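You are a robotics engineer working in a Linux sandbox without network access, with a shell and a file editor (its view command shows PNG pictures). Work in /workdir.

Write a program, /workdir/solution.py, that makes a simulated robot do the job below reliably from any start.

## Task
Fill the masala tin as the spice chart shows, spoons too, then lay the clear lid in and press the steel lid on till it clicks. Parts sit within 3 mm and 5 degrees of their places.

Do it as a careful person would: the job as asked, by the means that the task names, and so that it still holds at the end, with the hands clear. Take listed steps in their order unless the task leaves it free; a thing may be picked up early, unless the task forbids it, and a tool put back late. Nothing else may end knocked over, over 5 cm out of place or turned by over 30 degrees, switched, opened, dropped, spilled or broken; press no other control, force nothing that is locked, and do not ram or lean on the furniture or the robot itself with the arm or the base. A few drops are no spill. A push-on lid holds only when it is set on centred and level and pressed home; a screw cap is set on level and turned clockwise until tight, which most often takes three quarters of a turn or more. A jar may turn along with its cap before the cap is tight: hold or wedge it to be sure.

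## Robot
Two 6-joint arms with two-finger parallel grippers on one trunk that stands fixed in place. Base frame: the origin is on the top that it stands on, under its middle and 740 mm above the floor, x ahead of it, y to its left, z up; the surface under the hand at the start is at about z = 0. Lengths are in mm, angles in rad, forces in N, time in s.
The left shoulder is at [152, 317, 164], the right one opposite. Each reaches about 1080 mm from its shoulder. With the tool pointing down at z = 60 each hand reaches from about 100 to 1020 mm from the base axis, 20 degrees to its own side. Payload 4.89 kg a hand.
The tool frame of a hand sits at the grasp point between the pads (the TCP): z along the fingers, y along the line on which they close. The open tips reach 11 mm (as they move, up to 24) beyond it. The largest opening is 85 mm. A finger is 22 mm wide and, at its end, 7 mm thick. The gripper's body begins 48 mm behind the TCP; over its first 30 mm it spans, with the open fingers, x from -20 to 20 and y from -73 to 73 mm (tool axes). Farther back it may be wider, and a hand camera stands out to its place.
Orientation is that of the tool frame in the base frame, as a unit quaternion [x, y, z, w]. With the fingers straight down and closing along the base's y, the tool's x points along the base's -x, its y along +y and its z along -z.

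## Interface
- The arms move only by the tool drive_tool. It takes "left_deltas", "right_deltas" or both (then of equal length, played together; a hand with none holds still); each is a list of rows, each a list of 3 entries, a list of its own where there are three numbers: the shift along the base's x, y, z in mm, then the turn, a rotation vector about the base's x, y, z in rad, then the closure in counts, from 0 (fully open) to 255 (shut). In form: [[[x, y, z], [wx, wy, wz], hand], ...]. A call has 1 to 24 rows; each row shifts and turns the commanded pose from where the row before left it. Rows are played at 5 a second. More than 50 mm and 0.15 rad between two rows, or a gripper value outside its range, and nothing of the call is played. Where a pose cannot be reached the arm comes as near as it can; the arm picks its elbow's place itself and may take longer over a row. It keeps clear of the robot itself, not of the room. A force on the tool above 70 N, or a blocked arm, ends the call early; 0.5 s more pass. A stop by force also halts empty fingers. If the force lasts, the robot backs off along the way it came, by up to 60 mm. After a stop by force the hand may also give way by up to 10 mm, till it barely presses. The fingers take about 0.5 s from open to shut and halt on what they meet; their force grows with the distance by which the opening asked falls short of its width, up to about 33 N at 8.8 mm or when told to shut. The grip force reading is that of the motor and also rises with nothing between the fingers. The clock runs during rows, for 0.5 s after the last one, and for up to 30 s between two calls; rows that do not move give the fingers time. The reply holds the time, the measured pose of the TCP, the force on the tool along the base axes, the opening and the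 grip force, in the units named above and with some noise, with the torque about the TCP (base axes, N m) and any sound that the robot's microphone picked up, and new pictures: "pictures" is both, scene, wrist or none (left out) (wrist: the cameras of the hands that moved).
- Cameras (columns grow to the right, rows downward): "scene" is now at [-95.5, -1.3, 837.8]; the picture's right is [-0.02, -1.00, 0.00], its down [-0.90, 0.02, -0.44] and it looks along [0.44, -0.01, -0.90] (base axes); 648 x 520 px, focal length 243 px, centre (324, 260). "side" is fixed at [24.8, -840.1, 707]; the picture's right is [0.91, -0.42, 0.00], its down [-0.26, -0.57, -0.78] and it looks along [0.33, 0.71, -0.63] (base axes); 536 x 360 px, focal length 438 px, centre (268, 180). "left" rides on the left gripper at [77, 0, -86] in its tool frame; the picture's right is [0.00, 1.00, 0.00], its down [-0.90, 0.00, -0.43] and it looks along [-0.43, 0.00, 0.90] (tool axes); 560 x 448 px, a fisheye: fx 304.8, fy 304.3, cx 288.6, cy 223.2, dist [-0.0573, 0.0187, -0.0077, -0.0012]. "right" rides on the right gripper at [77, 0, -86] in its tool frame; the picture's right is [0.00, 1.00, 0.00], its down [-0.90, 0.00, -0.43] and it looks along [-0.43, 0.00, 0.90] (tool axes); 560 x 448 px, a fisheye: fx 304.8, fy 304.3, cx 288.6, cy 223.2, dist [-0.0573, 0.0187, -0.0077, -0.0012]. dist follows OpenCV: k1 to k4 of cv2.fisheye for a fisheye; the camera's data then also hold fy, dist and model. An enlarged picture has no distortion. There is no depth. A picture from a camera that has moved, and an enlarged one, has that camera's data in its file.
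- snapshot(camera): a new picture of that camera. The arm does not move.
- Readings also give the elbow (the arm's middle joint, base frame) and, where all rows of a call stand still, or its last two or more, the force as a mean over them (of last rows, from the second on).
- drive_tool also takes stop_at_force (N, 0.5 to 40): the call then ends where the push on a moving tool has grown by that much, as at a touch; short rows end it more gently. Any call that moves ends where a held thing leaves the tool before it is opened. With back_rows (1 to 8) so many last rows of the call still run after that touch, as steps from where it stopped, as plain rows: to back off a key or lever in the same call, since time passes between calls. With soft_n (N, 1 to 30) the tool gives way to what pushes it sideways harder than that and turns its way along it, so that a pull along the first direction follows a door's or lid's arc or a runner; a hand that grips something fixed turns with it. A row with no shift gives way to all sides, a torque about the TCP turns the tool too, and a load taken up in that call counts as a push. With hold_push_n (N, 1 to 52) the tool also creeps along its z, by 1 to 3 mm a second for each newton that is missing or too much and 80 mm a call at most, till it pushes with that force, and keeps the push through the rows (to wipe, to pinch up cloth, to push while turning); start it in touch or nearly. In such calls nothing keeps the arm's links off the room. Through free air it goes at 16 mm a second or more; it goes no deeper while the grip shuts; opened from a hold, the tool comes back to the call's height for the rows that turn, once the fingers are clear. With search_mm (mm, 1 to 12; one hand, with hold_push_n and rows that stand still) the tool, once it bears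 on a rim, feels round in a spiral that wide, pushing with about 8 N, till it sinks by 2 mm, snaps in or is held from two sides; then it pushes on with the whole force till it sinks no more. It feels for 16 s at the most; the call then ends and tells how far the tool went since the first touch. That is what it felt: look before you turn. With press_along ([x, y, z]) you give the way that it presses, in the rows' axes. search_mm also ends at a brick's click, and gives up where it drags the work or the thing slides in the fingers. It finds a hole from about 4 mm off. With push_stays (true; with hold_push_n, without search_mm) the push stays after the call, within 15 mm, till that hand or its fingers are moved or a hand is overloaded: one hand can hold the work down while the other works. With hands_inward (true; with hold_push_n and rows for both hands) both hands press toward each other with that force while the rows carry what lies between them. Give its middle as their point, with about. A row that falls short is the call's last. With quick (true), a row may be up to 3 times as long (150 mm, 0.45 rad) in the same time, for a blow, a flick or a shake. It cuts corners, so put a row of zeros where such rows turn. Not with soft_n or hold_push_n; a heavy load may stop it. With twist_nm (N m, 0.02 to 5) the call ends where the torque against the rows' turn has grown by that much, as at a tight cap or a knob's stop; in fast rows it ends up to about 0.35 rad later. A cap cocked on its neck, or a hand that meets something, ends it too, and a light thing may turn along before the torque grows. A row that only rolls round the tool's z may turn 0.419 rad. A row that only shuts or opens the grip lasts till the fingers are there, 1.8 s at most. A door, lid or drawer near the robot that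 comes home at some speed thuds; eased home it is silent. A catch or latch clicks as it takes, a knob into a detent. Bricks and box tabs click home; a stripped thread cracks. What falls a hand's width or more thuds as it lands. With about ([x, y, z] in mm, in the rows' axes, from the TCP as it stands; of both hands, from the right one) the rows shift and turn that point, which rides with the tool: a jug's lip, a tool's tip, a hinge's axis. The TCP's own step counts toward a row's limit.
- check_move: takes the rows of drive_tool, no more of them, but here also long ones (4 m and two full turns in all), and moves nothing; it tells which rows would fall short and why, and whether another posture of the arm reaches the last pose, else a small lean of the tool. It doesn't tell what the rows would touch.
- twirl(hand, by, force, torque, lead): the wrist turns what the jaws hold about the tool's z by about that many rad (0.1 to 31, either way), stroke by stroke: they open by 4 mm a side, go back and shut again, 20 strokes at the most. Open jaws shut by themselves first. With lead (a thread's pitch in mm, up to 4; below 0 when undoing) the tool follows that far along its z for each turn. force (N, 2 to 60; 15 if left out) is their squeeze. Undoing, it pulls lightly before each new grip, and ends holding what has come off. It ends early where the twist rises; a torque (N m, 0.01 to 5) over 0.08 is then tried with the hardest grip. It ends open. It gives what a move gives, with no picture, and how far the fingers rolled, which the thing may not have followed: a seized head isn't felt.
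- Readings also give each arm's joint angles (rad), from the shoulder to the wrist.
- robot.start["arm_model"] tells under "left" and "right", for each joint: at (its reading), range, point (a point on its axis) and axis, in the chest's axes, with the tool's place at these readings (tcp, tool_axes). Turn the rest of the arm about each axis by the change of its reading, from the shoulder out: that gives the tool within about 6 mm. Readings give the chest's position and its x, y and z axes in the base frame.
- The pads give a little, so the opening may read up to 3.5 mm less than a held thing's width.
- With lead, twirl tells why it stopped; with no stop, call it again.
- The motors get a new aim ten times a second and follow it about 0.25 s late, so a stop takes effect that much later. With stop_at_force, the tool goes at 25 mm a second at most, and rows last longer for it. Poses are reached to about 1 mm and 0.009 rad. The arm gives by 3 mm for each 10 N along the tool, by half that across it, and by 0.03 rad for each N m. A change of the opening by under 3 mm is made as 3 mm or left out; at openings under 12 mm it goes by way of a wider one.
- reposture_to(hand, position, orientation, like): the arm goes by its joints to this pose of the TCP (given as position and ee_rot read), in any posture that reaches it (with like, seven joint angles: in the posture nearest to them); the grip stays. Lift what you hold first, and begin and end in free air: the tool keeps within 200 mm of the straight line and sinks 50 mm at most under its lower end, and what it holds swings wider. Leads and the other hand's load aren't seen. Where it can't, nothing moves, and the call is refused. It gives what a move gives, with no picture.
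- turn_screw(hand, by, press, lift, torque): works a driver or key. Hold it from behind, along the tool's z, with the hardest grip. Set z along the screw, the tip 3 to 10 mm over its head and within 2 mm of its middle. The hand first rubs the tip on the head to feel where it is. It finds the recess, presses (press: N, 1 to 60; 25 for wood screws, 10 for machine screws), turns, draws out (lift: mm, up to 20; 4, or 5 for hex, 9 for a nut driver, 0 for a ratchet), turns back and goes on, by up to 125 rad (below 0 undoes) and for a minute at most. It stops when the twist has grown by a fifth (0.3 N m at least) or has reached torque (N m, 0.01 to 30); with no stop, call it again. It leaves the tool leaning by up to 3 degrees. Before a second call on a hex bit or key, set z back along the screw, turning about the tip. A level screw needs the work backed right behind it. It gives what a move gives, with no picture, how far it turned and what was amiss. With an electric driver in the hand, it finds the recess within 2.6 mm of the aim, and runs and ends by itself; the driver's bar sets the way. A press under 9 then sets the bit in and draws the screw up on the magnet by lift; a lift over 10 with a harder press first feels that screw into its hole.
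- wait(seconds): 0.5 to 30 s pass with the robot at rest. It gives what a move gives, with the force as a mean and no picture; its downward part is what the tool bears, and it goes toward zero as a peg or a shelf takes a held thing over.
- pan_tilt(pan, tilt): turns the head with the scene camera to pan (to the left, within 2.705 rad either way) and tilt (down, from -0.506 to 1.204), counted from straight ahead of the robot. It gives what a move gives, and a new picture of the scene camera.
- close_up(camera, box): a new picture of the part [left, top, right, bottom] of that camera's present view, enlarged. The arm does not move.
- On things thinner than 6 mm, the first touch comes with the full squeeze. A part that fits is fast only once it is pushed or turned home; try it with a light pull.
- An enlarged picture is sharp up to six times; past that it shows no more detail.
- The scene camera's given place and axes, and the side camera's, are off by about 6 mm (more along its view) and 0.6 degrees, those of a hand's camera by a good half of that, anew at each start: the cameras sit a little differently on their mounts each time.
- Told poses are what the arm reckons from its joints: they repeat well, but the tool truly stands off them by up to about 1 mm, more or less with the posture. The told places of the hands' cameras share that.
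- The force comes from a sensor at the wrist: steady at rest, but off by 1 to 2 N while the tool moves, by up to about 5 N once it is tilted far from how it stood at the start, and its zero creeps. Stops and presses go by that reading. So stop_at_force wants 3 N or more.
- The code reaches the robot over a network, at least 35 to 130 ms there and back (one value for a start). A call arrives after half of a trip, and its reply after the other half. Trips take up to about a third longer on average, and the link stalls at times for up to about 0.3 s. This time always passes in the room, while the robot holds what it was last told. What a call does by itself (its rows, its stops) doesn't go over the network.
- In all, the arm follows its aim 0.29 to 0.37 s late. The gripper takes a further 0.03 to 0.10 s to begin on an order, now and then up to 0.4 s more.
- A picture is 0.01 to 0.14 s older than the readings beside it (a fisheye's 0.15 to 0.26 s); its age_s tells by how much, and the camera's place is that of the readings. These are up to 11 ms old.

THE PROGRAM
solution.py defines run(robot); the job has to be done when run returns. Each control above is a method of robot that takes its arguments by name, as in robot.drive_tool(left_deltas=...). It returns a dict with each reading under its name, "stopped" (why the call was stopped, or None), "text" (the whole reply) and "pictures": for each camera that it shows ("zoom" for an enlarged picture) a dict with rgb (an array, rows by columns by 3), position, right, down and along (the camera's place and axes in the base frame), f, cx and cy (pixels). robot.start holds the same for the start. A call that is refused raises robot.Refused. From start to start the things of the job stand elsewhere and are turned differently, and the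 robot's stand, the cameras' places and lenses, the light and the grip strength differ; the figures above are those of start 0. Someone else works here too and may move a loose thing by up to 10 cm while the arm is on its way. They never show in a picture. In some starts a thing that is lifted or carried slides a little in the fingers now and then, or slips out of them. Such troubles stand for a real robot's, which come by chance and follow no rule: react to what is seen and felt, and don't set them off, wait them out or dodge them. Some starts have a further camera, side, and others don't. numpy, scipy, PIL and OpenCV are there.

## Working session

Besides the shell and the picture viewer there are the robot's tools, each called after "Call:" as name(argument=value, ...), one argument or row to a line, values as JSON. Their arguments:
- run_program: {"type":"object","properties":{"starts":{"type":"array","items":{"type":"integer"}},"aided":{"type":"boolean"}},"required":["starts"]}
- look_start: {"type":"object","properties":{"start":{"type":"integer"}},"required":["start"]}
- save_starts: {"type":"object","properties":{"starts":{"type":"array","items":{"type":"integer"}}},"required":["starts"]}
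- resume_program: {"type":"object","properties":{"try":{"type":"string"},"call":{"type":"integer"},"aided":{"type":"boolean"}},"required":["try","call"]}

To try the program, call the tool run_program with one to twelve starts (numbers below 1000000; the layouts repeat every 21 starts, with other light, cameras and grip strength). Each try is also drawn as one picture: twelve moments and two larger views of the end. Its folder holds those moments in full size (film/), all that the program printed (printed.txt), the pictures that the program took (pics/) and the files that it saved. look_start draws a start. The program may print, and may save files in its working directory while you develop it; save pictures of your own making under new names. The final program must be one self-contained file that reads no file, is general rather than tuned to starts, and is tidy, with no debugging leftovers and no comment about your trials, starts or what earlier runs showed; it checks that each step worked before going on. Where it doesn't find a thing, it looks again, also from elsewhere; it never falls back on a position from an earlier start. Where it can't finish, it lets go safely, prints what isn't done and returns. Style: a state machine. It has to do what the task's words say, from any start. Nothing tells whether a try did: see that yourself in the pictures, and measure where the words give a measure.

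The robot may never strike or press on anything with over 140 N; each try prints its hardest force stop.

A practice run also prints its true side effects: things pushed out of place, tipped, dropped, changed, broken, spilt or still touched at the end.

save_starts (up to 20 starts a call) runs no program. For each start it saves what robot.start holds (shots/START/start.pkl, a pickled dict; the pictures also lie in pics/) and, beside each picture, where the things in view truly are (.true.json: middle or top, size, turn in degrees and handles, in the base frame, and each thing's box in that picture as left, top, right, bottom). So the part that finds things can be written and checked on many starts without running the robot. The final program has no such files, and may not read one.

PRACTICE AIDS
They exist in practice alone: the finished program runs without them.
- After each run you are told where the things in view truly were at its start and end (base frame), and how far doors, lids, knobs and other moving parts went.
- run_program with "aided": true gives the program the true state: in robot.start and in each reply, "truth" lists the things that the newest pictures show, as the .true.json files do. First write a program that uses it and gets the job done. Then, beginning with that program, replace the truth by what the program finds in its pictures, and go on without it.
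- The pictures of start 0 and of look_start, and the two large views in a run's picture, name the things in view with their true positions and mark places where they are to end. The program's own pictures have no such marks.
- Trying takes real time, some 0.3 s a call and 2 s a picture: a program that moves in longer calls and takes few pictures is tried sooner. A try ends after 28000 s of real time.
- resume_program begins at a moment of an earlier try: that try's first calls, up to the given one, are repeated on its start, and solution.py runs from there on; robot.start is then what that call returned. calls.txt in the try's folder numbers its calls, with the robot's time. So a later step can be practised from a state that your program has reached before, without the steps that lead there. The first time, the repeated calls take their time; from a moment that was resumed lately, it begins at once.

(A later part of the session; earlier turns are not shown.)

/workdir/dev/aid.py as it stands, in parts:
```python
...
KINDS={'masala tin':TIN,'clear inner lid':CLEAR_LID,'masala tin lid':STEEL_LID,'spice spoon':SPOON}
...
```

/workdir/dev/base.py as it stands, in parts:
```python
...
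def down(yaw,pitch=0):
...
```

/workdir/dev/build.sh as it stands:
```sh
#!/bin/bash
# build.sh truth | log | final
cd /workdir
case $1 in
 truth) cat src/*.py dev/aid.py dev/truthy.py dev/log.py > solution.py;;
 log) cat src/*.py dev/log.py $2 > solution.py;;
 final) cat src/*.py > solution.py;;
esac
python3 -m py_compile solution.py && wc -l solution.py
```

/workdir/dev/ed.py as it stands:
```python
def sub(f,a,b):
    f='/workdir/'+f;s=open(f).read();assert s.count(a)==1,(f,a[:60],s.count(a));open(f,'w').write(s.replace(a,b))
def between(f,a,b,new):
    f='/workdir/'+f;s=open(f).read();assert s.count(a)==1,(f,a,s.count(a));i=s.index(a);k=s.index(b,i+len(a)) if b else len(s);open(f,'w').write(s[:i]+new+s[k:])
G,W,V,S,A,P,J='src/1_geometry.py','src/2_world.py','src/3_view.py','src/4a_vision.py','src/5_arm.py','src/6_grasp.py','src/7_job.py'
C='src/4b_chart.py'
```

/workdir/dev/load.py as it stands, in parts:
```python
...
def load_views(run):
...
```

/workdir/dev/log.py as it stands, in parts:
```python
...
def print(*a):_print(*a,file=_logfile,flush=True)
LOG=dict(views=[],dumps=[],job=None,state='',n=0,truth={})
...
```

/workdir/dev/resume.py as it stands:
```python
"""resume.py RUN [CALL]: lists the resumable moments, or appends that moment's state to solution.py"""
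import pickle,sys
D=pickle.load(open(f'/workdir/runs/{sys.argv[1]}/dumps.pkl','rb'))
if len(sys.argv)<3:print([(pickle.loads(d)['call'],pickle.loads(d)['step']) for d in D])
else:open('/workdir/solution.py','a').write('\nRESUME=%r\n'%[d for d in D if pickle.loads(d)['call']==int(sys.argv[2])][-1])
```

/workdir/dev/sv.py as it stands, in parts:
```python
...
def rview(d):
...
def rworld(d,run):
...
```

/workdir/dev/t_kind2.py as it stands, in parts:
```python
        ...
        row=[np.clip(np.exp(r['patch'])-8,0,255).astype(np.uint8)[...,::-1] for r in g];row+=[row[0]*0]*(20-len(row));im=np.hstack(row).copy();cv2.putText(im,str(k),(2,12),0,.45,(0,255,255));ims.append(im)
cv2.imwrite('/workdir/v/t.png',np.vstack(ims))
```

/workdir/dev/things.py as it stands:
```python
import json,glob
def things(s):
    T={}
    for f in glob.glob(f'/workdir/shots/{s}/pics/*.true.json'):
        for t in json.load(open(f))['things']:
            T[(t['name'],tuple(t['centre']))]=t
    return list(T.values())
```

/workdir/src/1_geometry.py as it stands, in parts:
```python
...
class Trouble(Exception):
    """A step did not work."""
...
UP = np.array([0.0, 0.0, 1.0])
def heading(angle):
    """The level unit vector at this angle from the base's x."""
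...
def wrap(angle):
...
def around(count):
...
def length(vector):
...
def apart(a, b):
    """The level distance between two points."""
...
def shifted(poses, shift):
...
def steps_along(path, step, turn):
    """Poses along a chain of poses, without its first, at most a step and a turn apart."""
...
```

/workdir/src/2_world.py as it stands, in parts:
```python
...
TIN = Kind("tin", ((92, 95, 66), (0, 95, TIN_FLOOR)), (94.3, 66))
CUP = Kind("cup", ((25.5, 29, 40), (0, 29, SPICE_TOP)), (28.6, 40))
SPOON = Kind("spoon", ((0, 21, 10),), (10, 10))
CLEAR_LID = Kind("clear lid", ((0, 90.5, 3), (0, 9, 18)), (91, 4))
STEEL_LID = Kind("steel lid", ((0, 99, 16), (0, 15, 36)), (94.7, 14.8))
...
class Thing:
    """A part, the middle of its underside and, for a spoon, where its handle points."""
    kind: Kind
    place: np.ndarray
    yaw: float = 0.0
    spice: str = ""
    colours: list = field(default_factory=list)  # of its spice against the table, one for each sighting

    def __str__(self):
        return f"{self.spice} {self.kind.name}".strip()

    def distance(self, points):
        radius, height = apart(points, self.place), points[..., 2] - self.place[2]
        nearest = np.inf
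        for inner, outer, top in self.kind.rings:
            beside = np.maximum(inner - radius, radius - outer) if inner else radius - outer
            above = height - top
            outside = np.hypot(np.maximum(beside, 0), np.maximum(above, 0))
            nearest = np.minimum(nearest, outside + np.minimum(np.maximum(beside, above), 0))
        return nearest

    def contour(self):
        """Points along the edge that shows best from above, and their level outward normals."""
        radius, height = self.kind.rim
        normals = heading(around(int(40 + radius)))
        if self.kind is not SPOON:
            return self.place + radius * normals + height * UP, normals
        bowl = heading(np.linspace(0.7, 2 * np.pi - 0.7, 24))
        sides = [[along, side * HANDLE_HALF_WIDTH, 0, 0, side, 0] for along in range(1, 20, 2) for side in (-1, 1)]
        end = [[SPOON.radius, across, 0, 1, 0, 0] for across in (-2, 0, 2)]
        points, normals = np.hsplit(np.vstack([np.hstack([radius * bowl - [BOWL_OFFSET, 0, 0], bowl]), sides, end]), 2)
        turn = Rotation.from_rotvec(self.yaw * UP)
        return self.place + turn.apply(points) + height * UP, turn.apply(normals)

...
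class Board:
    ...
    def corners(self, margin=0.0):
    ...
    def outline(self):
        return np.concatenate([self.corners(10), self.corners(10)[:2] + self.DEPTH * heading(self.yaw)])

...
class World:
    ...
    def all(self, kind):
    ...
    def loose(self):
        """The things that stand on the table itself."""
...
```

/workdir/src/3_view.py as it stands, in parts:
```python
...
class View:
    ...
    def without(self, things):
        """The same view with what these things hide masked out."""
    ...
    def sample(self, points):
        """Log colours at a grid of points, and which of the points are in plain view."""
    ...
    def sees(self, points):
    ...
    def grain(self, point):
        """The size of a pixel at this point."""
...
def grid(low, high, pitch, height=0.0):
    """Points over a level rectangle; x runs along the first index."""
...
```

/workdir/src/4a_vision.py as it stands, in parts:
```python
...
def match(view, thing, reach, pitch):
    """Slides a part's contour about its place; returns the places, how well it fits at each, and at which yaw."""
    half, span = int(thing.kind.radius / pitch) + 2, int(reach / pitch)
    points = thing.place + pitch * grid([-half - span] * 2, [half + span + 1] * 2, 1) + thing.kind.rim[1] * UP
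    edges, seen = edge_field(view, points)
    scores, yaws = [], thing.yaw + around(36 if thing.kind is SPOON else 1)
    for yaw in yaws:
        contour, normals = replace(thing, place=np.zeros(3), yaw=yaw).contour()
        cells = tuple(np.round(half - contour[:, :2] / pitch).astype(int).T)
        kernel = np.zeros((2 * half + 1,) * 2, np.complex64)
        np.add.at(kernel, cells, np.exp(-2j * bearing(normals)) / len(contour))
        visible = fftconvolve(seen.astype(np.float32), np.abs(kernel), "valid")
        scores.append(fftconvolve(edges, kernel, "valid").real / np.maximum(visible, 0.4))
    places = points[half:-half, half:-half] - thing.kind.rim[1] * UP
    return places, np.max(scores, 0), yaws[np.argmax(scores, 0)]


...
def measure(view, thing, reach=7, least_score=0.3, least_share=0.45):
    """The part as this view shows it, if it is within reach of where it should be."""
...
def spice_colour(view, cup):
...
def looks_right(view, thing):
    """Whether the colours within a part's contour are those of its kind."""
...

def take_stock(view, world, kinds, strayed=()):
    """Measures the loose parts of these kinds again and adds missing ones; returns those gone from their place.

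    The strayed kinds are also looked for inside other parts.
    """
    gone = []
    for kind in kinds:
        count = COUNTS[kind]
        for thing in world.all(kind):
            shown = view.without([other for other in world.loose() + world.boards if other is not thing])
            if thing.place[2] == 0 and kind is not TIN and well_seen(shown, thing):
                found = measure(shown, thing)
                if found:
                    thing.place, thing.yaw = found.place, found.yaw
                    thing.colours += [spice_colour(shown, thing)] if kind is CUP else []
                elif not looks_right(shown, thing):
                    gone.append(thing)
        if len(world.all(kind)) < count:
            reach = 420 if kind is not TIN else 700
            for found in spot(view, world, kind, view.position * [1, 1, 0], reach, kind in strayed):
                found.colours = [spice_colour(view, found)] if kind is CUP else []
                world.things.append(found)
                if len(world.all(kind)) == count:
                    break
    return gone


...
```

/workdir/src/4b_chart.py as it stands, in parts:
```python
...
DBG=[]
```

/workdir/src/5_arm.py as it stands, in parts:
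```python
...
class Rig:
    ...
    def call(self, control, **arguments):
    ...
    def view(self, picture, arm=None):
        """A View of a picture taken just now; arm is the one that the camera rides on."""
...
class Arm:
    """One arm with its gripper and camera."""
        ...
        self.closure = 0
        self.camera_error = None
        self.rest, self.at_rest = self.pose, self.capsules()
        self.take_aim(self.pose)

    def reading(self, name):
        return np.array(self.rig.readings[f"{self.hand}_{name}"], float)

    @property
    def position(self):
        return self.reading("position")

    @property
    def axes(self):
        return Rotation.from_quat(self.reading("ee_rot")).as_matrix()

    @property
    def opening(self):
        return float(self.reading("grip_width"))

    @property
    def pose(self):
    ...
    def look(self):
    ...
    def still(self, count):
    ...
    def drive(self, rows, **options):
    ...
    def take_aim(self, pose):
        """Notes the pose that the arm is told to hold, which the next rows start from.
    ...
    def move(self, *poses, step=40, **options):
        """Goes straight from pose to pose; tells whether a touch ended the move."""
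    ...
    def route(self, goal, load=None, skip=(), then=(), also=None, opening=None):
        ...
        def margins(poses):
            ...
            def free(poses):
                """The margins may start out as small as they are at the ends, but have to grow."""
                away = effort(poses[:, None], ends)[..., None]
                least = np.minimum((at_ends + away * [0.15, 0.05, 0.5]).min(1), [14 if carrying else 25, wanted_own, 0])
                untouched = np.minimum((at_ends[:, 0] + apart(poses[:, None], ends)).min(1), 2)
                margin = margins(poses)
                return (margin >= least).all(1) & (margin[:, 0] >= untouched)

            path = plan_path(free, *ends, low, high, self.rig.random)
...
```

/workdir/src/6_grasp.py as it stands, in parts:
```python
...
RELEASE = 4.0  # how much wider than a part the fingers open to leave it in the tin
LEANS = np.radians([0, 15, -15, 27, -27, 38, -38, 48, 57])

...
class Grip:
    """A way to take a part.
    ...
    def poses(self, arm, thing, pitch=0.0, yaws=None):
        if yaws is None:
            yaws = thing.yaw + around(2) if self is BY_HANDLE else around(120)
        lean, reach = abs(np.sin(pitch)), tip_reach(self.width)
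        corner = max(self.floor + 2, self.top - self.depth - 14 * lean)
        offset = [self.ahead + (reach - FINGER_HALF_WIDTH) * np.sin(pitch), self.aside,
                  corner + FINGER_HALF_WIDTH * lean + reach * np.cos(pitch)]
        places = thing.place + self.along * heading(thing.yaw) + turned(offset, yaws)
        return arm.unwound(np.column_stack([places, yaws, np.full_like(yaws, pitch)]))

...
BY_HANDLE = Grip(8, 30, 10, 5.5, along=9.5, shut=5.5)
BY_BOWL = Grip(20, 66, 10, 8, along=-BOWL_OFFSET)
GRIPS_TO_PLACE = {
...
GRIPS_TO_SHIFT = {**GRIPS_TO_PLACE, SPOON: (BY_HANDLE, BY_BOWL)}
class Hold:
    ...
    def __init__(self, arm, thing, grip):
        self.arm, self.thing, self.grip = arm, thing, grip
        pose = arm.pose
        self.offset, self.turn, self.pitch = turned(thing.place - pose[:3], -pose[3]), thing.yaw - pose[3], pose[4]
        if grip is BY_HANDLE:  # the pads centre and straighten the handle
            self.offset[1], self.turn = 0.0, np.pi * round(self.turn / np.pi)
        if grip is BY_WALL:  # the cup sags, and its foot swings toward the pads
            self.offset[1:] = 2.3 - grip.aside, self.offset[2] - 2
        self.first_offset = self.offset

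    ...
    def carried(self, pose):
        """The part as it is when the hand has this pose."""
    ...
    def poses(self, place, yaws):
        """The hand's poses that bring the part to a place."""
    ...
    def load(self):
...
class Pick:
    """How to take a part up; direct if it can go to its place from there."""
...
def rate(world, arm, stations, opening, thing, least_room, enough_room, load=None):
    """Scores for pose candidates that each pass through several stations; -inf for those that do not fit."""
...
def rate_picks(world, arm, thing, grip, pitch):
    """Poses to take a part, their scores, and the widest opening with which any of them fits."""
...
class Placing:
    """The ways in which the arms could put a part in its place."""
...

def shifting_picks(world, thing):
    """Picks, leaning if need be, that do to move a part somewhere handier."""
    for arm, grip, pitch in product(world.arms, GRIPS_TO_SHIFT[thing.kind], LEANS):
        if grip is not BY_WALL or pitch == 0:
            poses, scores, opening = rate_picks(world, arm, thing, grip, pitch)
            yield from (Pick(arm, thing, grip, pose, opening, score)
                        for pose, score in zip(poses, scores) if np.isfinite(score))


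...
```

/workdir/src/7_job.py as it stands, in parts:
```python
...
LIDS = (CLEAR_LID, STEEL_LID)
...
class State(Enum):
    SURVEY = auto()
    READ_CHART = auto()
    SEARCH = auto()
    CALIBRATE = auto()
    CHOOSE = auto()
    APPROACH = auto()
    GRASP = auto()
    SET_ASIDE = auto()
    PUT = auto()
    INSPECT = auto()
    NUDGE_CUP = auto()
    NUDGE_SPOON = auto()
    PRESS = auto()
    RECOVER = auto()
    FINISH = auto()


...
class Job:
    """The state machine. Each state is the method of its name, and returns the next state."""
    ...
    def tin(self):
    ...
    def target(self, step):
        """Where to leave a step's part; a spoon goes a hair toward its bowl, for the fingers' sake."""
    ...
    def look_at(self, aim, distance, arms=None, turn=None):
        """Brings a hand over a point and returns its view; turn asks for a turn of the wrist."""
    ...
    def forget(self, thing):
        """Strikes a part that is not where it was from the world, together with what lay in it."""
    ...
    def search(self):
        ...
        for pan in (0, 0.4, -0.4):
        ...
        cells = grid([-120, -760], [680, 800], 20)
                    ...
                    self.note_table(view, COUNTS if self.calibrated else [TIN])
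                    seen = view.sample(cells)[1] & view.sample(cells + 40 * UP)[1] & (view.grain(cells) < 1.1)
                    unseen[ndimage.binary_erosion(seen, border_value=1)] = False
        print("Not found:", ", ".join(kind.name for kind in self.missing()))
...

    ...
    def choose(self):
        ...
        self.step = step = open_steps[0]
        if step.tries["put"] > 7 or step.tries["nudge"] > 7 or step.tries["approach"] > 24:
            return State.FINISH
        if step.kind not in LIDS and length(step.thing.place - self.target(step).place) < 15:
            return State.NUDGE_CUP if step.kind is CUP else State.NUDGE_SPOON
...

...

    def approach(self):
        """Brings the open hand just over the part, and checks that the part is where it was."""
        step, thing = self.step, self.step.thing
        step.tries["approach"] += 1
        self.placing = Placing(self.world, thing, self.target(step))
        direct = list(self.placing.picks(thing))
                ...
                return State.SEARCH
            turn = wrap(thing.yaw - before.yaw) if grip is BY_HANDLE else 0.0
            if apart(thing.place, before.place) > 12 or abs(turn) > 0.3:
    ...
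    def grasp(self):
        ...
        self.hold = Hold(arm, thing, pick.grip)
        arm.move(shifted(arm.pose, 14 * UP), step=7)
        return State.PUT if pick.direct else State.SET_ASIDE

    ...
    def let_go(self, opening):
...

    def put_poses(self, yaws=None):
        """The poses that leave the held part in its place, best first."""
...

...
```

```bash
cd /workdir && tail -12 runs/033_start14/log.txt | cut -c1-300; grep -n -B3 -A8 "held thing" runs/033_start10/log.txt | cut -c1-250; cd dev; python3 - <<'E'
from load import *
V=load_views('033_start14')
for d in V[60:80]:
    print(d['i'],d['state'],d['hand'],np.round(d['readings'][d['hand']+'_position']) if d['hand'] else '',[(t['centre'],t['yaw'],t['tilt']) for t in d['truth'] if 'spoon' in t['name']])
E
```

```text
[294] t419 cpu0.1 grasp chilli spoon w 8.0 dF [-0.8  0.   0.2]
   TEXT ["left joints allow a turn about the tool's z of: [2.269, -3.84]", 'heard: thud', 'stopped in row 10 (left hand): the held thing left the tool; the commanded pose is now the measured one']
[298] t422 cpu0.2 put chilli spoon 
put: stopped in row 10 (left hand): the held thing left the tool; the commanded pose is now the measured one
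   no hold 6.0 0.1
   forget spoon [424.6  10.3  92.8]
[301] t422 cpu0.0 recover chilli spoon 
[301] t430 cpu0.5 inspect chilli spoon saltcu:1.5 mustcu:1.2 turmcu:1.0 coricu:1.1 chilcu:1.8 cumicu:1.0 cardcu:2.5
Not found: spoon
[308] t625 cpu52.6 search chilli spoon tin[321.  69.] cup[381.  54.] cup[364. 111.] cup[338.  10.] cup[262.  82.] cup[322.  68.] cup[305. 127.] cup[278.  24.] ste[ 142. -226.] cle[366. 487.] spo[539. 454.]
Not done: the tin is not filled and closed.
[448] t629 cpu0.0 finish chilli spoon 
54-[249] t364 cpu0.3 inspect cardamom cup saltcu:0.9 mustcu:0.4 turmcu:1.1 coricu:0.4 chilcu:0.7 cumicu:0.3 cardcu:0.8
55-[254] t374 cpu3.9 approach chilli spoon left [165.5 318.2  28.4 -75.   27. ] w20 a0.0 o66 direct False s3
56-[258] t379 cpu0.1 grasp chilli spoon w 0.0 dF [-0.1  0.  -0.2]
57:grasp: stopped in row 3 (left hand): the held thing left the tool; the commanded pose is now the measured one
58-   no hold 0.0 17.5
59-   forget spoon [153.5 323.4   9.6]
60-[262] t381 cpu0.0 recover chilli spoon 
61-[263] t386 cpu0.2 inspect chilli spoon saltcu:1.0 mustcu:0.7 turmcu:1.2 coricu:0.9 chilcu:0.7 cumicu:0.3 cardcu:1.1
62-[268] t388 cpu1.0 search chilli spoon tin[293. 186.] cup[233. 188.] cup[355. 183.] cup[322. 133.] cup[266. 240.] cup[327. 236.] ste[ 178. -215.] cup[293. 187.] cup[261. 135.] cle[296. 555.] spo[457. 432.] spo[152. 336.]
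63-[271] t403 cpu5.0 approach chilli spoon left [150.4 335.5  27.7 170.4 -38. ] w8 a0.0 o30 direct False s3
64-   trim [ 0.9 -0. ] -> [0.  0.1]
65-[280] t414 cpu0.1 grasp chilli spoon w 7.9 dF [-0.5  0.  -1. ]
60 put left [303. 126. 122.] [([502.0, 86.0, 5.0], -23.0, 0), ([539.0, 454.0, 5.0], 18.0, 0)]
61 inspect left [320.  68. 141.] [([502.0, 86.0, 5.0], -23.0, 0), ([539.0, 454.0, 5.0], 18.0, 0)]
62 approach right [454. -20.  76.] [([502.0, 86.0, 5.0], -23.0, 0), ([539.0, 454.0, 5.0], 18.0, 0)]
63 grasp right [456. -20.  51.] [([502.0, 86.0, 5.0], -23.0, 0), ([539.0, 454.0, 5.0], 18.0, 0)]
64 put right [455. -20.  66.] [([502.0, 86.0, 5.0], -23.0, 0), ([539.0, 454.0, 5.0], 18.0, 0)]
65 put right [350. 133. 131.] [([502.0, 86.0, 5.0], -23.0, 0), ([539.0, 454.0, 5.0], 18.0, 0)]
66 put right [351. 134. 132.] [([502.0, 86.0, 5.0], -23.0, 0), ([539.0, 454.0, 5.0], 18.0, 0)]
67 inspect right [322.  69. 141.] [([502.0, 86.0, 5.0], -23.0, 0), ([539.0, 454.0, 5.0], 18.0, 0)]
68 inspect right [322.  69. 140.] [([502.0, 86.0, 5.0], -23.0, 0), ([539.0, 454.0, 5.0], 18.0, 0)]
69 nudge_cup right [367. 113. 107.] [([502.0, 86.0, 5.0], -23.0, 0), ([539.0, 454.0, 5.0], 18.0, 0)]
70 inspect right [322.  68. 141.] [([502.0, 86.0, 5.0], -23.0, 0), ([539.0, 454.0, 5.0], 18.0, 0)]
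71 approach left [511.  80.  46.] [([502.0, 86.0, 5.0], -23.0, 0), ([539.0, 454.0, 5.0], 18.0, 0)]
72 grasp left [511.  82.  28.] [([502.0, 86.0, 5.0], -23.0, 0), ([539.0, 454.0, 5.0], 18.0, 0)]
73 put left [510.  82.  42.] [([502.0, 86.0, 19.0], -23.0, 0), ([539.0, 454.0, 5.0], 18.0, 0)]
74 inspect left [320.  69. 141.] [([526.0, 0.0, 5.0], -10.0, 180), ([539.0, 454.0, 5.0], 18.0, 0)]
75 inspect left [320.  69. 141.] [([526.0, 0.0, 5.0], -10.0, 180), ([539.0, 454.0, 5.0], 18.0, 0)]
76 search left [440. -20. 200.] [([526.0, 0.0, 5.0], -10.0, 180), ([539.0, 454.0, 5.0], 18.0, 0)]
77 search left [480. 140. 200.] [([526.0, 0.0, 5.0], -10.0, 180), ([539.0, 454.0, 5.0], 18.0, 0)]
78 search left [ 260. -101.  200.] [([526.0, 0.0, 5.0], -10.0, 180), ([539.0, 454.0, 5.0], 18.0, 0)]
79 search left [180. 140. 199.] [([526.0, 0.0, 5.0], -10.0, 180), ([539.0, 454.0, 5.0], 18.0, 0)]
```

Call:
look_start(
  start=19,
)

```text
time_s: 0.0
left_position: [477.4, 391.9, 287.7]
left_ee_rot: [0.0, 1.0, 0.0, 0.0]
left_force: [0.0, 0.0, 0.0]
left_wrist_torque: [0.0, 0.0, 0.0]
left_grip_width: 85.1
left_gripper_force: 0.0
left_joint angles: [-0.258, -0.218, 0.0, 1.916, 1.696, 1.571, -0.26]
left_elbow: [-27.0, 390.0, 578.9]
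right_position: [556.3, -72.2, 343.2]
right_ee_rot: [0.0, 1.0, 0.0, 0.0]
right_force: [0.0, 0.0, 0.0]
right_wrist_torque: [0.0, 0.0, 0.0]
right_grip_width: 85.1
right_gripper_force: 0.0
right_joint angles: [0.387, 0.236, 0.0, 1.316, 1.552, 1.571, 0.387]
right_elbow: [148.8, -375.8, 577.1]
chest position: [0.0, -0.1, 163.9]
chest axes: [[1.0, 0.0, 0.0], [0.0, 1.0, 0.0], [0.0, 0.0, 1.0]]
head pan, tilt: [0.339, 1.164]
pictures: runs/034_start19/pics/000_scene.png, runs/034_start19/pics/000_right.png, runs/034_start19/pics/000_left.png, runs/034_start19/pics/000_side.png
```

View /workdir/runs/034_start19/pics/000_scene.png

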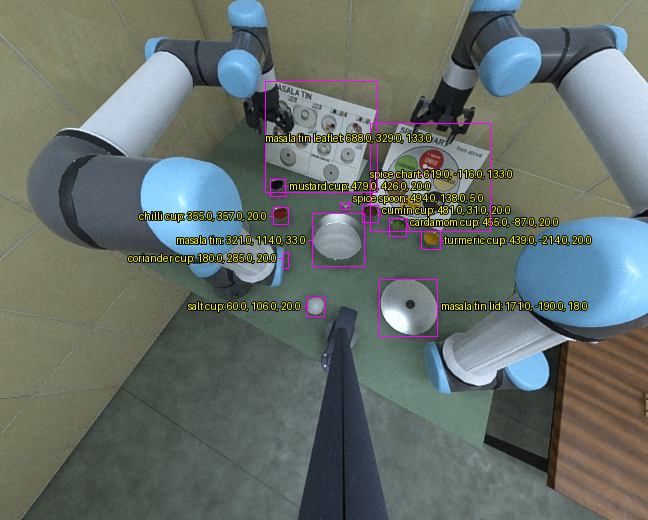

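```bash
cd /workdir/dev && cat > patch.py <<'E'
"""patch.py RUN name idx... : rectified top-down patches round a true thing that is tilted (or the first)"""
from sv import *
run,name=sys.argv[1:3];V=load_views(run);ims=[]
idx=[int(a) for a in sys.argv[3:]] or range(len(V))
for i in idx:
    d=V[i]
    if not d['hand']:continue
    T=[t for t in d['truth'] if name in t['name'] and (len(sys.argv)>3 or t['tilt']>3)]
    if not T:continue
    t=T[0];v=rview(d);c=np.array(t['centre'])
    if not v.sees(c[None])[0] or v.grain(c)>1.3:continue
    col,seen=v.sample(c+grid([-45,-45],[45,45],.45));im=np.clip(np.exp(col)-8,0,255).astype(np.uint8)[::-1,::-1,::-1].copy()
    cv2.putText(im,f"{i} t{t['tilt']} y{t['yaw']:.0f} g{v.grain(c):.1f}",(2,12),0,.45,(0,255,255));ims.append(im)
    if len(ims)==21:break
while len(ims)%7:ims.append(ims[0]*0)
cv2.imwrite('/workdir/v/t.png',np.vstack([np.hstack(ims[k:k+7]) for k in range(0,len(ims),7)]))
E
python3 patch.py 033_start14 spoon 60 61 71 72 73 $(seq 74 115)
```

```text
(no output)
```

View /workdir/v/t.png

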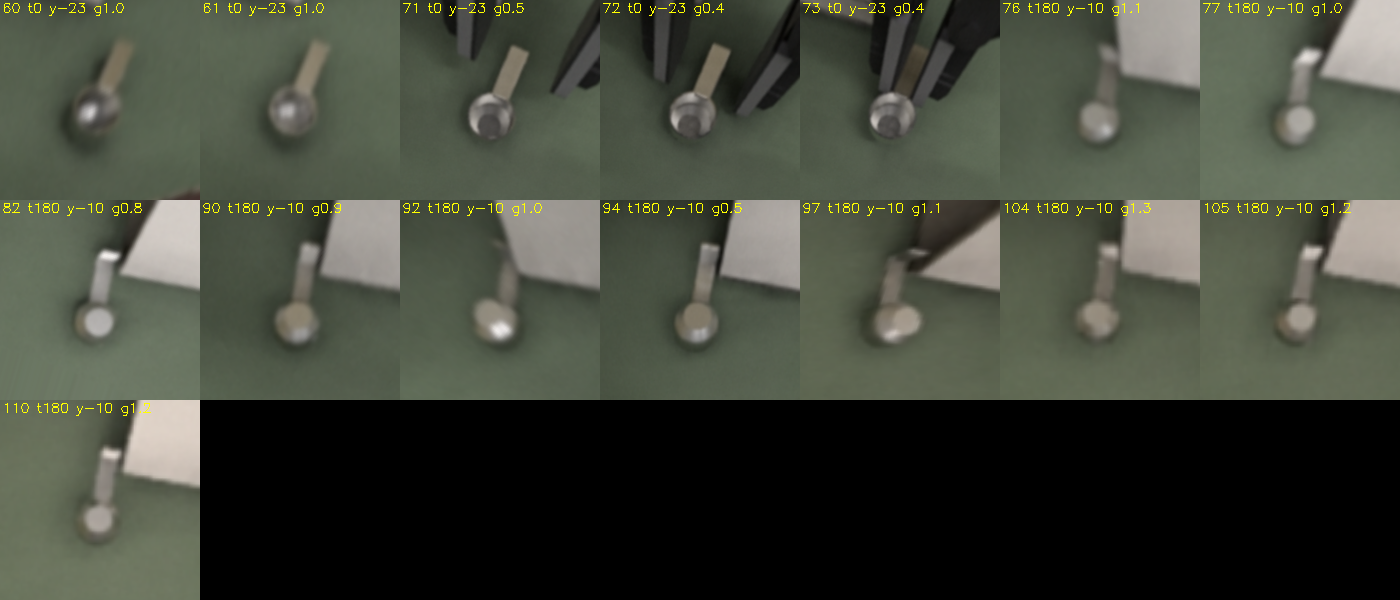

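```bash
cd /workdir/dev && python3 - <<'E'
from load import *
import json
for s in range(21):
    T=[]
    for f in glob.glob(f'/workdir/shots/{s}/pics/*.true.json'):T+=json.load(open(f)) if isinstance(json.load(open(f)),list) else json.load(open(f)).get('things',[])
    g=lambda n:[t['yaw'] for t in T if t['name']==n][:1]
    print(s,g('masala tin'),g('spice chart'),g('masala tin leaflet'),end=' | ')
E
```

```text
0 [-90.0] [-83.0] [-90.0] | 1 [-96.0] [-91.0] [-93.0] | 2 [-101.0] [-99.0] [-104.0] | 3 [171.0] [-110.0] [-103.0] | 4 [-97.0] [-95.0] [-99.0] | 5 [-86.0] [-91.0] [-89.0] | 6 [-83.0] [-81.0] [-82.0] | 7 [-95.0] [-95.0] [-96.0] | 8 [-105.0] [-102.0] [-106.0] | 9 [-92.0] [-97.0] [-89.0] | 10 [-94.0] [-93.0] [-92.0] | 11 [-125.0] [-118.0] [-124.0] | 12 [-87.0] [-84.0] [-84.0] | 13 [-70.0] [-79.0] [-79.0] | 14 [-106.0] [-101.0] [-107.0] | 15 [-92.0] [-84.0] [-92.0] | 16 [-79.0] [-82.0] [-75.0] | 17 [-94.0] [-97.0] [-94.0] | 18 [-102.0] [-111.0] [-101.0] | 19 [81.0] [-96.0] [-95.0] | 20 [-91.0] [-95.0] [-95.0] | 
```

```bash
cd /workdir && for f in runs/0*/log.txt runs/0*/printed.txt; do grep -H -A3 "^[a-z_]*: .*\(held thing left\|slipped out\)" $f | grep "forget\|left the\|slipped" | grep -v TEXT| cut -c1-110; done 2>/dev/null | head -60; ls runs | sed 's/.*_start//' | sort -n | uniq -c | awk '{printf "%s:%s ",$2,$1}'
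```

```text
runs/027_start4/log.txt:put: stopped in row 7 (right hand): the held thing left the tool; the commanded pose i
runs/029_start16/log.txt:put: stopped in row 6 (left hand): the held thing left the tool; the commanded pose i
runs/029_start16/log.txt-   forget clear lid [261.4 105.7  58.3]
runs/029_start4/log.txt:put: stopped in row 12 (left hand): the held thing left the tool; the commanded pose i
runs/029_start4/log.txt-   forget coriander cup [311.5 -76.5  84.7]
runs/031_start7/log.txt:put: the mustard cup has slipped out
runs/031_start7/log.txt-   forget mustard cup [243.6 -15.8  16.3]
runs/031_start8/log.txt:put: stopped in row 8 (left hand): the held thing left the tool; the commanded pose is
runs/031_start8/log.txt-   forget cardamom cup [370.8  82.7  88.7]
runs/032_start14/log.txt:put: stopped in row 10 (left hand): the held thing left the tool; the commanded pose 
runs/032_start14/log.txt-   forget turmeric cup [185.1  86.6  75.2]
runs/032_start14/log.txt:put: stopped in row 14 (left hand): the held thing left the tool; the commanded pose 
runs/032_start14/log.txt-   forget spoon [372.7 211.6  64.9]
runs/032_start16/log.txt:grasp: stopped in row 4 (right hand): the held thing left the tool; the commanded pos
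runs/032_start16/log.txt-   forget turmeric cup [355.9 -33.9  17.5]
runs/033_start10/log.txt:grasp: stopped in row 3 (left hand): the held thing left the tool; the commanded pose
runs/033_start10/log.txt-   forget spoon [153.5 323.4   9.6]
runs/033_start14/log.txt:put: stopped in row 10 (left hand): the held thing left the tool; the commanded pose 
runs/033_start14/log.txt-   forget spoon [424.6  10.3  92.8]
runs/020_start16/printed.txt:put: stopped in row 9 (right hand): the held thing left the tool; the commanded p
0:19 1:4 2:2 3:3 4:2 5:4 6:1 7:3 8:1 9:3 10:2 11:3 12:2 13:2 14:2 15:2 16:4 17:1 18:1 19:3 20:1 21:1 42:1 63:1 84:1 105:2 126:1 147:1 168:1 189:1 210:1 231:1 252:1 273:1 
```

```bash
cd /workdir/dev && cat > /tmp/e.py <<'E'
import sys;sys.path.insert(0,'/workdir/dev')
from ed import *
sub(A,'''                untouched = np.minimum((at_ends[:, 0] + apart(poses[:, None], ends)).min(1), 2)
                margin = margins(poses)
                return (margin >= least).all(1) & (margin[:, 0] >= untouched)
''','''                return (margins(poses) >= least).all(1)
''')
sub(W,'''one for each sighting

''','''one for each sighting
    fallen: bool = False  # it is not known yet which way up it has landed
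    flipped: bool = False

''')
sub(W,'''    def distance(self, points):
        radius, height = apart''','''    @property
    def rim_height(self):
        return 2.0 if self.flipped else self.kind.rim[1]

    def distance(self, points):
        radius, height = apart''')
sub(W,"        radius, height = self.kind.rim\n","        radius, height = self.kind.rim[0], self.rim_height\n")
sub(S,"* 2, 1) + thing.kind.rim[1] * UP","* 2, 1) + thing.rim_height * UP")
sub(S,"- thing.kind.rim[1] * UP","- thing.rim_height * UP")
E
python3 /tmp/e.py; cat > /tmp/t.py <<'E'
import sys;sys.path.insert(0,'/workdir/dev')
from sv import *
np.set_printoptions(suppress=True,precision=1,linewidth=200)
for run in('033_start14','032_start14'):
  V=load_views(run);n=0
  for d in V:
    T=[t for t in d['truth'] if 'spoon' in t['name'] and t['tilt']>3]
    if not T or not d['hand']:continue
    t=Thing(SPOON,np.array(T[0]['centre'])*[1,1,0],np.radians(T[0]['yaw']));v=rview(d)
    if not v.sees(t.place[None])[0] or v.grain(t.place)>1.3:continue
    w=rworld(d,run);s=v.without([x for x in w.loose() if x.kind is not SPOON]+w.boards);o=''
    for fl in(False,True):
        f=measure(s,replace(t,flipped=fl),12,0,-1);o+=f' | {(f.place-t.place)[:2]} {np.degrees(wrap(f.yaw-t.yaw)):.0f} sc{f.score:.2f} sh{f.share:.2f} {looks_right(s,f)}'
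    print(d['i'],d['state'],T[0]['tilt'],'g%.1f vis %.2f'%(v.grain(t.place),s.sees(t.contour()[0]).mean()),o);n+=1
    if n>11:break
E
python3 /tmp/t.py
```

```text
76 search 180 g1.1 vis 0.66  | [-1.5 -2.9] -1 sc0.69 sh0.86 False | [ 2.  -2.7] -10 sc0.73 sh1.00 False
77 search 180 g1.0 vis 0.47  | [-0.8  3.6] -1 sc0.61 sh0.91 False | [2.2 0.7] -1 sc0.60 sh0.90 False
82 search 180 g0.8 vis 0.53  | [0.5 1.3] -10 sc0.55 sh0.76 False | [ 2.2 -0.9] -10 sc0.56 sh0.71 False
90 search 180 g0.9 vis 0.64  | [-2.2 -0.3] -1 sc0.81 sh0.85 False | [ 2.5 -1.4] -1 sc0.86 sh0.90 False
92 search 180 g1.0 vis 1.00  | [ -7.  -10.6] -50 sc0.64 sh0.82 False | [-1.5 -5.8] -51 sc0.66 sh0.86 False
94 search 180 g0.6 vis 0.64  | [-2.1 -0. ] 0 sc0.68 sh0.86 False | [ 2.7 -0.9] -0 sc0.76 sh0.91 False
97 search 180 g1.1 vis 0.43  | [-2.  -0.4] -29 sc0.74 sh0.83 False | [ 2.4 -2.1] 10 sc0.76 sh0.89 False
104 search 180 g1.3 vis 0.68  | [-2.8 -1.3] -0 sc0.63 sh0.85 False | [ 0.7 -0.6] 0 sc0.64 sh0.82 True
105 search 180 g1.2 vis 0.49  | [0.8 2.6] -2 sc0.53 sh0.63 False | [3.7 0.3] -2 sc0.52 sh0.68 False
110 search 180 g1.2 vis 0.72  | [1.4 0.6] -10 sc0.47 sh0.57 False | [ 6.1 -0.2] -1 sc0.50 sh0.73 False
114 inspect 180 g1.1 vis 0.85  | [ 0.2 -1.7] -1 sc0.40 sh0.69 True | [ 1.8 -0.9] 3 sc0.41 sh0.85 True
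116 search 180 g0.9 vis 1.00  | [-2.5  0.6] -5 sc0.51 sh0.70 True | [-1.2 -0.2] -5 sc0.53 sh0.69 True
117 search 180 g1.1 vis 1.00  | [-3.7 -1.7] 6 sc0.49 sh0.77 True | [1.5 0.4] 7 sc0.52 sh0.83 False
118 search 180 g1.0 vis 1.00  | [4.9 0.4] 2 sc0.60 sh0.91 True | [1.5 0.5] 2 sc0.62 sh0.91 True
123 inspect 180 g0.9 vis 1.00  | [ 2.8 -1.6] 4 sc0.59 sh0.84 True | [0.8 3.2] 0 sc0.62 sh0.81 True
125 nudge_cup 180 g0.8 vis 1.00  | [ 0.9 -3.3] 1 sc0.71 sh0.83 True | [0.7 3.1] 1 sc0.73 sh0.83 True
126 inspect 180 g0.9 vis 1.00  | [ 3.3 -1.8] 3 sc0.66 sh0.79 True | [0.7 3.3] -1 sc0.68 sh0.84 True
131 nudge_cup 180 g0.9 vis 0.55  | [-6.1 -4.3] 35 sc0.57 sh0.72 False | [1.3 4.1] 2 sc0.57 sh0.77 False
132 inspect 180 g1.0 vis 1.00  | [-2.1 -1.6] 1 sc0.55 sh0.75 True | [1.5 4. ] 4 sc0.57 sh0.85 True
134 nudge_cup 180 g0.9 vis 0.36  | [-4.9 -3.2] 20 sc0.81 sh1.00 False | [-0.4  5.6] 10 sc0.81 sh1.00 False
135 inspect 180 g1.1 vis 1.00  | [-0.3 -3.7] -1 sc0.52 sh0.73 True | [0.9 5.3] 0 sc0.51 sh0.77 True
137 nudge_cup 180 g0.8 vis 1.00  | [-1.3 -1.9] 2 sc0.51 sh0.67 True | [0.8 4.5] 3 sc0.50 sh0.67 True
```

```bash
cd /workdir/dev && cat > /tmp/e.py <<'E'
import sys;sys.path.insert(0,'/workdir/dev')
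from ed import *
sub(W,"np.concatenate([self.corners(10), self.corners(10)[:2]","np.concatenate([self.corners(3), self.corners(3)[:2]")
sub(S,'''                found.colours = [spice_colour(view, found)] if kind is CUP else []
''','''                found.colours = [spice_colour(view, found)] if kind is CUP else []
                found.fallen = kind in strayed
''')
sub(P,"if self is BY_HANDLE else around(120)","if self.along > 0 else around(120)")
sub(P,'''BY_BOWL = Grip(''','''BY_FOOT = Grip(8, 30, 10, 8, along=16)
BY_BOWL = Grip(''')
sub(P,"        if grip is BY_HANDLE:  #","        if grip.along > 0:  #")
sub(P,'''def shifting_picks(world, thing):''','''def somersault(pose, spoon):
    """The poses that stand a spoon, taken by its foot with this pose, up on its bowl's edge and tip it past that."""
    way = -np.sign(pose[4])
    angles, pivot = np.linspace(0, SOMERSAULT, 8), spoon.place - SPOON.radius * heading(spoon.yaw)
    turns = Rotation.from_rotvec(np.outer(way * angles, heading(pose[3] + np.pi / 2)))
    places = pivot + 3 * UP + turns.apply(pose[:3] - pivot)
    return np.column_stack([places, np.full(8, pose[3]), pose[4] + way * angles])


class Righting:
    """The ways in which the arms could turn over a spoon that lies upside down."""

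    def __init__(self, world):
        self.world = world

    def picks(self, spoon):
        """Picks that lean over the handle's end and leave room to swing the hand to the other side."""
        for arm, pitch in product(self.world.arms, LEANS[np.abs(LEANS) > 0.6]):
            poses, scores, opening = rate_picks(self.world, arm, spoon, BY_FOOT, pitch)
            index = int(pitch < 0)
            swing = somersault(poses[index], spoon)
            score = scores[index] + rate(self.world, arm, swing[:, None], BY_FOOT.opening, spoon, 3, 20)[0]
            if np.isfinite(score):
                yield Pick(arm, spoon, BY_FOOT, poses[index], opening, score, True)


def shifting_picks(world, thing):''')
sub(P,'''    for arm, grip, pitch in product(world.arms, GRIPS_TO_SHIFT[thing.kind], LEANS):
''','''    grips = (BY_FOOT,) if thing.flipped else GRIPS_TO_SHIFT[thing.kind]
    for arm, grip, pitch in product(world.arms, grips, LEANS):
''')
sub(P,'''LEANS = np''','''SOMERSAULT = np.radians(102)
LEANS = np''')
sub(J,"    APPROACH = auto()\n","    EXAMINE = auto()\n    APPROACH = auto()\n")
sub(J,"    PUT = auto()\n","    TURN_OVER = auto()\n    PUT = auto()\n")
sub(J,'''        if step.tries["put"] > 7 or step.tries["nudge"] > 7 or step.tries["approach"] > 24:
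            return State.FINISH
''','''        if max(step.tries[name] for name in ("put", "nudge", "examine")) > 7 or step.tries["approach"] > 24:
            return State.FINISH
        if step.kind is SPOON and step.thing.fallen:
            return State.EXAMINE
''')
sub(J,"        if step.kind not in LIDS and length(step.thing.place - self.target(step).place) < 15:","        if step.kind not in LIDS and not step.thing.flipped and length(step.thing.place - self.target(step).place) < 15:")
sub(J,'''    def approach(self):
''','''    def examine(self):
        """Looks at a fallen spoon from several sides, which agree only for the side that is truly up."""
        spoon, views = self.step.thing, []
        self.step.tries["examine"] += 1
        for turn in (2.4, 0.8, -0.8, -2.4):
            views.append(self.look_at(spoon.place, 90, [self.arm] if views else None, turn))
        found = side_up([view for view in views if view], spoon)
        if found is None:
            self.forget(spoon)
            self.strayed.add(SPOON)
        else:
            spoon.place, spoon.yaw, spoon.flipped, spoon.fallen = found.place, found.yaw, found.flipped, False
        return State.CHOOSE

    def approach(self):
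''')
sub(J,"self.placing = Placing(self.world, thing, self.target(step))","self.placing = Righting(self.world) if thing.flipped else Placing(self.world, thing, self.target(step))")
sub(J,"before.yaw) if grip is BY_HANDLE else 0.0","before.yaw) if grip.along > 0 else 0.0")
sub(J,'''        arm.move(shifted(arm.pose, 14 * UP), step=7)
''','''        if pick.direct and thing.flipped:
            return State.TURN_OVER
        arm.move(shifted(arm.pose, 14 * UP), step=7)
''')
sub(J,'''    def put_poses(self''','''    def turn_over(self):
        """Tips a spoon that lies upside down over its bowl's edge, so that it settles the right way up."""
        arm, spoon = self.arm, self.hold.thing
        arm.move(*somersault(self.pick.pose, spoon), step=15)
        self.let_go(BY_FOOT.opening)
        self.forget(spoon)
        self.strayed.add(SPOON)
        arm.move(shifted(arm.pose, 50 * UP), step=15)
        return State.SEARCH

    def put_poses(self''')
sub(J,'''                    seen = view.sample(cells)[1] & view.sample(cells + 40 * UP)[1] & (view.grain(cells) < 1.1)
''','''                    seen = view.without(self.world.all(TIN)).sample(cells)[1] & view.sample(cells + 40 * UP)[1]
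                    seen &= view.grain(cells) < 1.1
''')
sub(S,'''def take_stock(''','''def side_up(views, spoon):
    """The spoon, lying that way up for which views from different sides agree best on its place."""
    fits = []
    for flipped in (False, True):
        found = [fit for fit in (measure(view, replace(spoon, flipped=flipped), 12) for view in views) if fit]
        if len(found) > 1:
            places = np.array([fit.place for fit in found])
            middle = np.median(places, 0)
            fits.append((np.median(apart(places, middle)), replace(found[0], place=middle)))
    DBG.append(fits)
    return min(fits, key=lambda fit: fit[0], default=(0, None))[1]


def take_stock(''')
E
python3 /tmp/e.py; cat x_drag.py | head -30
cat > x_drop.py <<'E'

# ---- experiment: emulated slip-outs during carries
import os
XR=np.random.default_rng(int.from_bytes(os.urandom(4),'little'))
X=dict(kinds=KINDS,left=COUNT)
_carry=Job.carry
_follow=Arm.follow
def _xf(self,path,step=40):
    j=LOG['job']
    if j.hold and LOG['state']=='put' and j.hold.thing.kind in X['kinds'] and X['left']>0 and (SAME or j.step.tries['drop']<1):
        X['left']-=1;j.step.tries.clear();j.step.tries['drop']=1
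        rows=self.rows(steps_along([self.pose,*path[1:]],step,0.125));k=XR.integers(len(rows))
        wide=int(np.clip(255*(1-(j.hold.grip.width+16)/85),0,255))
        if k>18:self.drive(rows[:k-10][:24]);rows=rows[min(k-10,24):];k-=min(k-10,24)
        self.drive((rows[:k]+[[r[0],r[1],wide] for r in (rows+self.still(2))[k:k+2]])[:24]);self.closure=wide;self.take_aim(self.pose)
        v=self.look();name={CUP:j.step.spice+' cup',SPOON:'spice spoon',CLEAR_LID:'clear inner lid',STEEL_LID:'masala tin lid'}[j.hold.thing.kind]
        c=j.hold.carried(self.pose).place
        print('   DROP',name,'from',c,'r %.0f'%apart(c,j.tin.place),'->',[(t['centre'],t['tilt']) for t in self.rig.call('pan_tilt',pan=0,tilt=1.15)['truth']+v.truth if t['name']==name][:2])
        raise Trouble('dropped')
    return _follow(self,path,step)
Arm.follow=_xf
_su=side_up
def side_up(views,spoon):
    r=_su(views,spoon);print('   SIDE',[(round(float(a),1),b.flipped) for a,b in DBG[-1]],[v.index for v in views],'true',[(t['centre'],t['tilt']) for t in LOG['now'] if 'spoon' in t['name'] and apart(np.array(t['centre']),spoon.place)<30]);return r
E
python3 resume.py 032_start14; python3 resume.py 033_start14;python3 resume.py 033_start19
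```

```text
def _exp(self):
    rng=np.random.default_rng(1)
    def truth(t):
        c=min([x for x in LOG['now'] if x['name'].endswith(t.kind.name)],key=lambda x:apart(np.array(x['centre']),t.place));return c['centre'],c['yaw'],c['tilt']
    T=Job.target
    for k in range(14):
        self.step=st=self.steps[7+(k//2)%2];sp=st.thing
        off=np.r_[rng.uniform(-3,3,2),0]*(k%2==0);dy=[.2,-.1,.5,-.3,1.5,-2.5,0][k//2]*(k%2==0)
        t=T(self,st);goal=replace(t,place=t.place+off,yaw=t.yaw+dy)
        Job.target=lambda s,step:goal if step is st else T(s,step)
        a=replace(sp);self.nudge_spoon();F=self.arm.reading('force');z=self.arm.position[2];self.inspect()
        print('DRAG asked',(goal.place-a.place)[:2],'%.1f'%np.degrees(wrap(goal.yaw-a.yaw)),'got',(sp.place-a.place)[:2],'%.1f'%np.degrees(wrap(sp.yaw-a.yaw)),'F',F,z,'meas',sp.place,'%.1f'%np.degrees(wrap(sp.yaw)),'true',truth(sp))
    return State.FINISH
Job.choose=_exp
[(47, 'None'), (75, 'None'), (81, 'salt cup'), (102, 'salt cup'), (127, 'mustard cup'), (142, 'turmeric cup'), (145, 'turmeric cup'), (166, 'turmeric cup'), (188, 'coriander cup'), (192, 'chilli cup'), (214, 'chilli cup'), (237, 'cumin cup'), (262, 'cardamom cup'), (290, 'chilli spoon'), (308, 'chilli cup'), (325, 'cumin cup'), (341, 'cardamom cup'), (355, 'chilli spoon'), (383, 'turmeric spoon'), (399, 'salt cup'), (415, 'mustard cup'), (431, 'turmeric cup'), (449, 'coriander cup'), (466, 'chilli cup'), (482, 'cumin cup'), (499, 'cardamom cup'), (510, 'chilli spoon'), (532, 'turmeric spoon'), (541, 'turmeric spoon'), (558, 'salt cup'), (577, 'mustard cup'), (595, 'turmeric cup'), (611, 'coriander cup'), (627, 'chilli cup'), (644, 'cumin cup'), (661, 'cardamom cup'), (675, 'chilli spoon'), (686, 'chilli spoon'), (720, 'turmeric spoon'), (723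, 'turmeric spoon'), (745, 'mustard cup'), (762, 'mustard cup'), (779, 'turmeric cup'), (796, 'coriander cup'), (815, 'chilli cup'), (818, 'chilli cup'), (835, 'cumin cup'), (851, 'cardamom cup'), (867, 'chilli spoon'), (883, 'chilli spoon'), (895, 'chilli spoon'), (925, 'turmeric spoon'), (941, 'mustard cup'), (957, 'turmeric cup'), (974, 'coriander cup'), (990, 'chilli cup'), (1009, 'cumin cup'), (1025, 'salt cup'), (1041, 'cardamom cup'), (1052, 'chilli spoon'), (1079, 'turmeric spoon'), (1097, 'mustard cup'), (1113, 'turmeric cup'), (1129, 'coriander cup'), (1145, 'chilli cup'), (1163, 'cumin cup'), (1180, 'cardamom cup')]
[(47, 'None'), (81, 'None'), (87, 'salt cup'), (104, 'salt cup'), (125, 'salt cup'), (151, 'mustard cup'), (176, 'turmeric cup'), (197, 'coriander cup'), (221, 'chilli cup'), (242, 'cumin cup'), (273, 'cardamom cup'), (288, 'cardamom cup'), (308, 'chilli spoon')]
[(46, 'None'), (84, 'None'), (88, 'salt cup'), (109, 'salt cup'), (131, 'mustard cup'), (157, 'turmeric cup'), (172, 'coriander cup'), (193, 'coriander cup'), (214, 'chilli cup'), (239, 'cumin cup'), (263, 'cardamom cup'), (288, 'chilli spoon'), (312, 'turmeric spoon'), (323, 'turmeric spoon'), (337, 'clear lid'), (361, 'clear lid'), (367, 'steel lid'), (391, 'steel lid')]
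```

```bash
cd /workdir/dev && cat > xd.sh <<'E'
#!/bin/bash
# xd.sh KINDS COUNT SAME [RUN CALL]
cd /workdir/dev; sed "s/KINDS/$1/;s/COUNT)/$2)/;s/SAME/$3/" x_drop.py > /tmp/x.py; ./build.sh log /tmp/x.py; [ -n "$4" ] && python3 resume.py $4 $5
E
chmod +x xd.sh; ./xd.sh "[SPOON]" 8 True 033_start19 263
```

```text
2106 solution.py
```

Call:
resume_program(
  try="033_start19",
  call=263,
  aided=true,
)

```text
start 19: the program ran to its end; ended at 661 s after 200 calls; force stops 0; side effects: none; picture: runs/035_start19/film.png
truly, at the start (base frame, mm): masala tin middle [321.0, 114.0, 33.0], turned 81.0 degrees; salt cup middle [60.0, 106.0, 20.0], turned -51.0 degrees; turmeric cup middle [439.0, -214.0, 20.0], turned -80.0 degrees; mustard cup middle [479.0, 426.0, 20.0], turned 157.0 degrees; coriander cup middle [180.0, 285.0, 20.0], turned -20.0 degrees; chilli cup middle [355.0, 357.0, 20.0], turned 0.0 degrees; cardamom cup middle [455.0, -87.0, 20.0], turned 128.0 degrees; cumin cup middle [481.0, 31.0, 20.0], turned 84.0 degrees; spice spoon middle [365.0, 567.0, 5.0], turned 40.0 degrees; spice spoon middle [494.0, 138.0, 5.0], turned 72.0 degrees; clear inner lid middle [224.0, 536.0, 9.0], turned 168.0 degrees; masala tin lid middle [171.0, -190.0, 18.0], turned 98.0 degrees; spice chart middle [619.0, -116.0, 133.0], turned -96.0 degrees; masala tin leaflet middle [688.0, 329.0, 133.0], turned -95.0 degrees
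truly, at the end (base frame, mm): masala tin middle [321.0, 114.0, 33.0], turned 81.0 degrees; salt cup middle [322.0, 113.0, 24.0], turned 0.0 degrees; turmeric cup middle [262.0, 120.0, 24.0], turned -109.0 degrees; mustard cup middle [286.0, 65.0, 24.0], turned -179.0 degrees; coriander cup middle [346.0, 58.0, 24.0], turned -30.0 degrees; chilli cup middle [382.0, 106.0, 24.0], turned -5.0 degrees; cardamom cup middle [358.0, 162.0, 24.0], turned 137.0 degrees; cumin cup middle [298.0, 169.0, 24.0], turned 33.0 degrees; spice spoon middle [365.0, 567.0, 5.0], turned 40.0 degrees; spice spoon middle [396.0, 127.0, 42.0], turned 68.0 degrees; clear inner lid middle [224.0, 536.0, 9.0], turned 168.0 degrees; masala tin lid middle [171.0, -190.0, 18.0], turned 98.0 degrees
JUDGE salt 1.4 ring [1.4 1.1 1.2 1.5 1.1 1.1] yaw -6.6 spoons [(458.0, 137, 5.0), (24.9, 165, 42.0)] lids [(433.0, 9.0), (339.0, 18.0)] tilts [('spice spoon', 42)]
closed False troubles ['dropped', 'dropped'] tries
```

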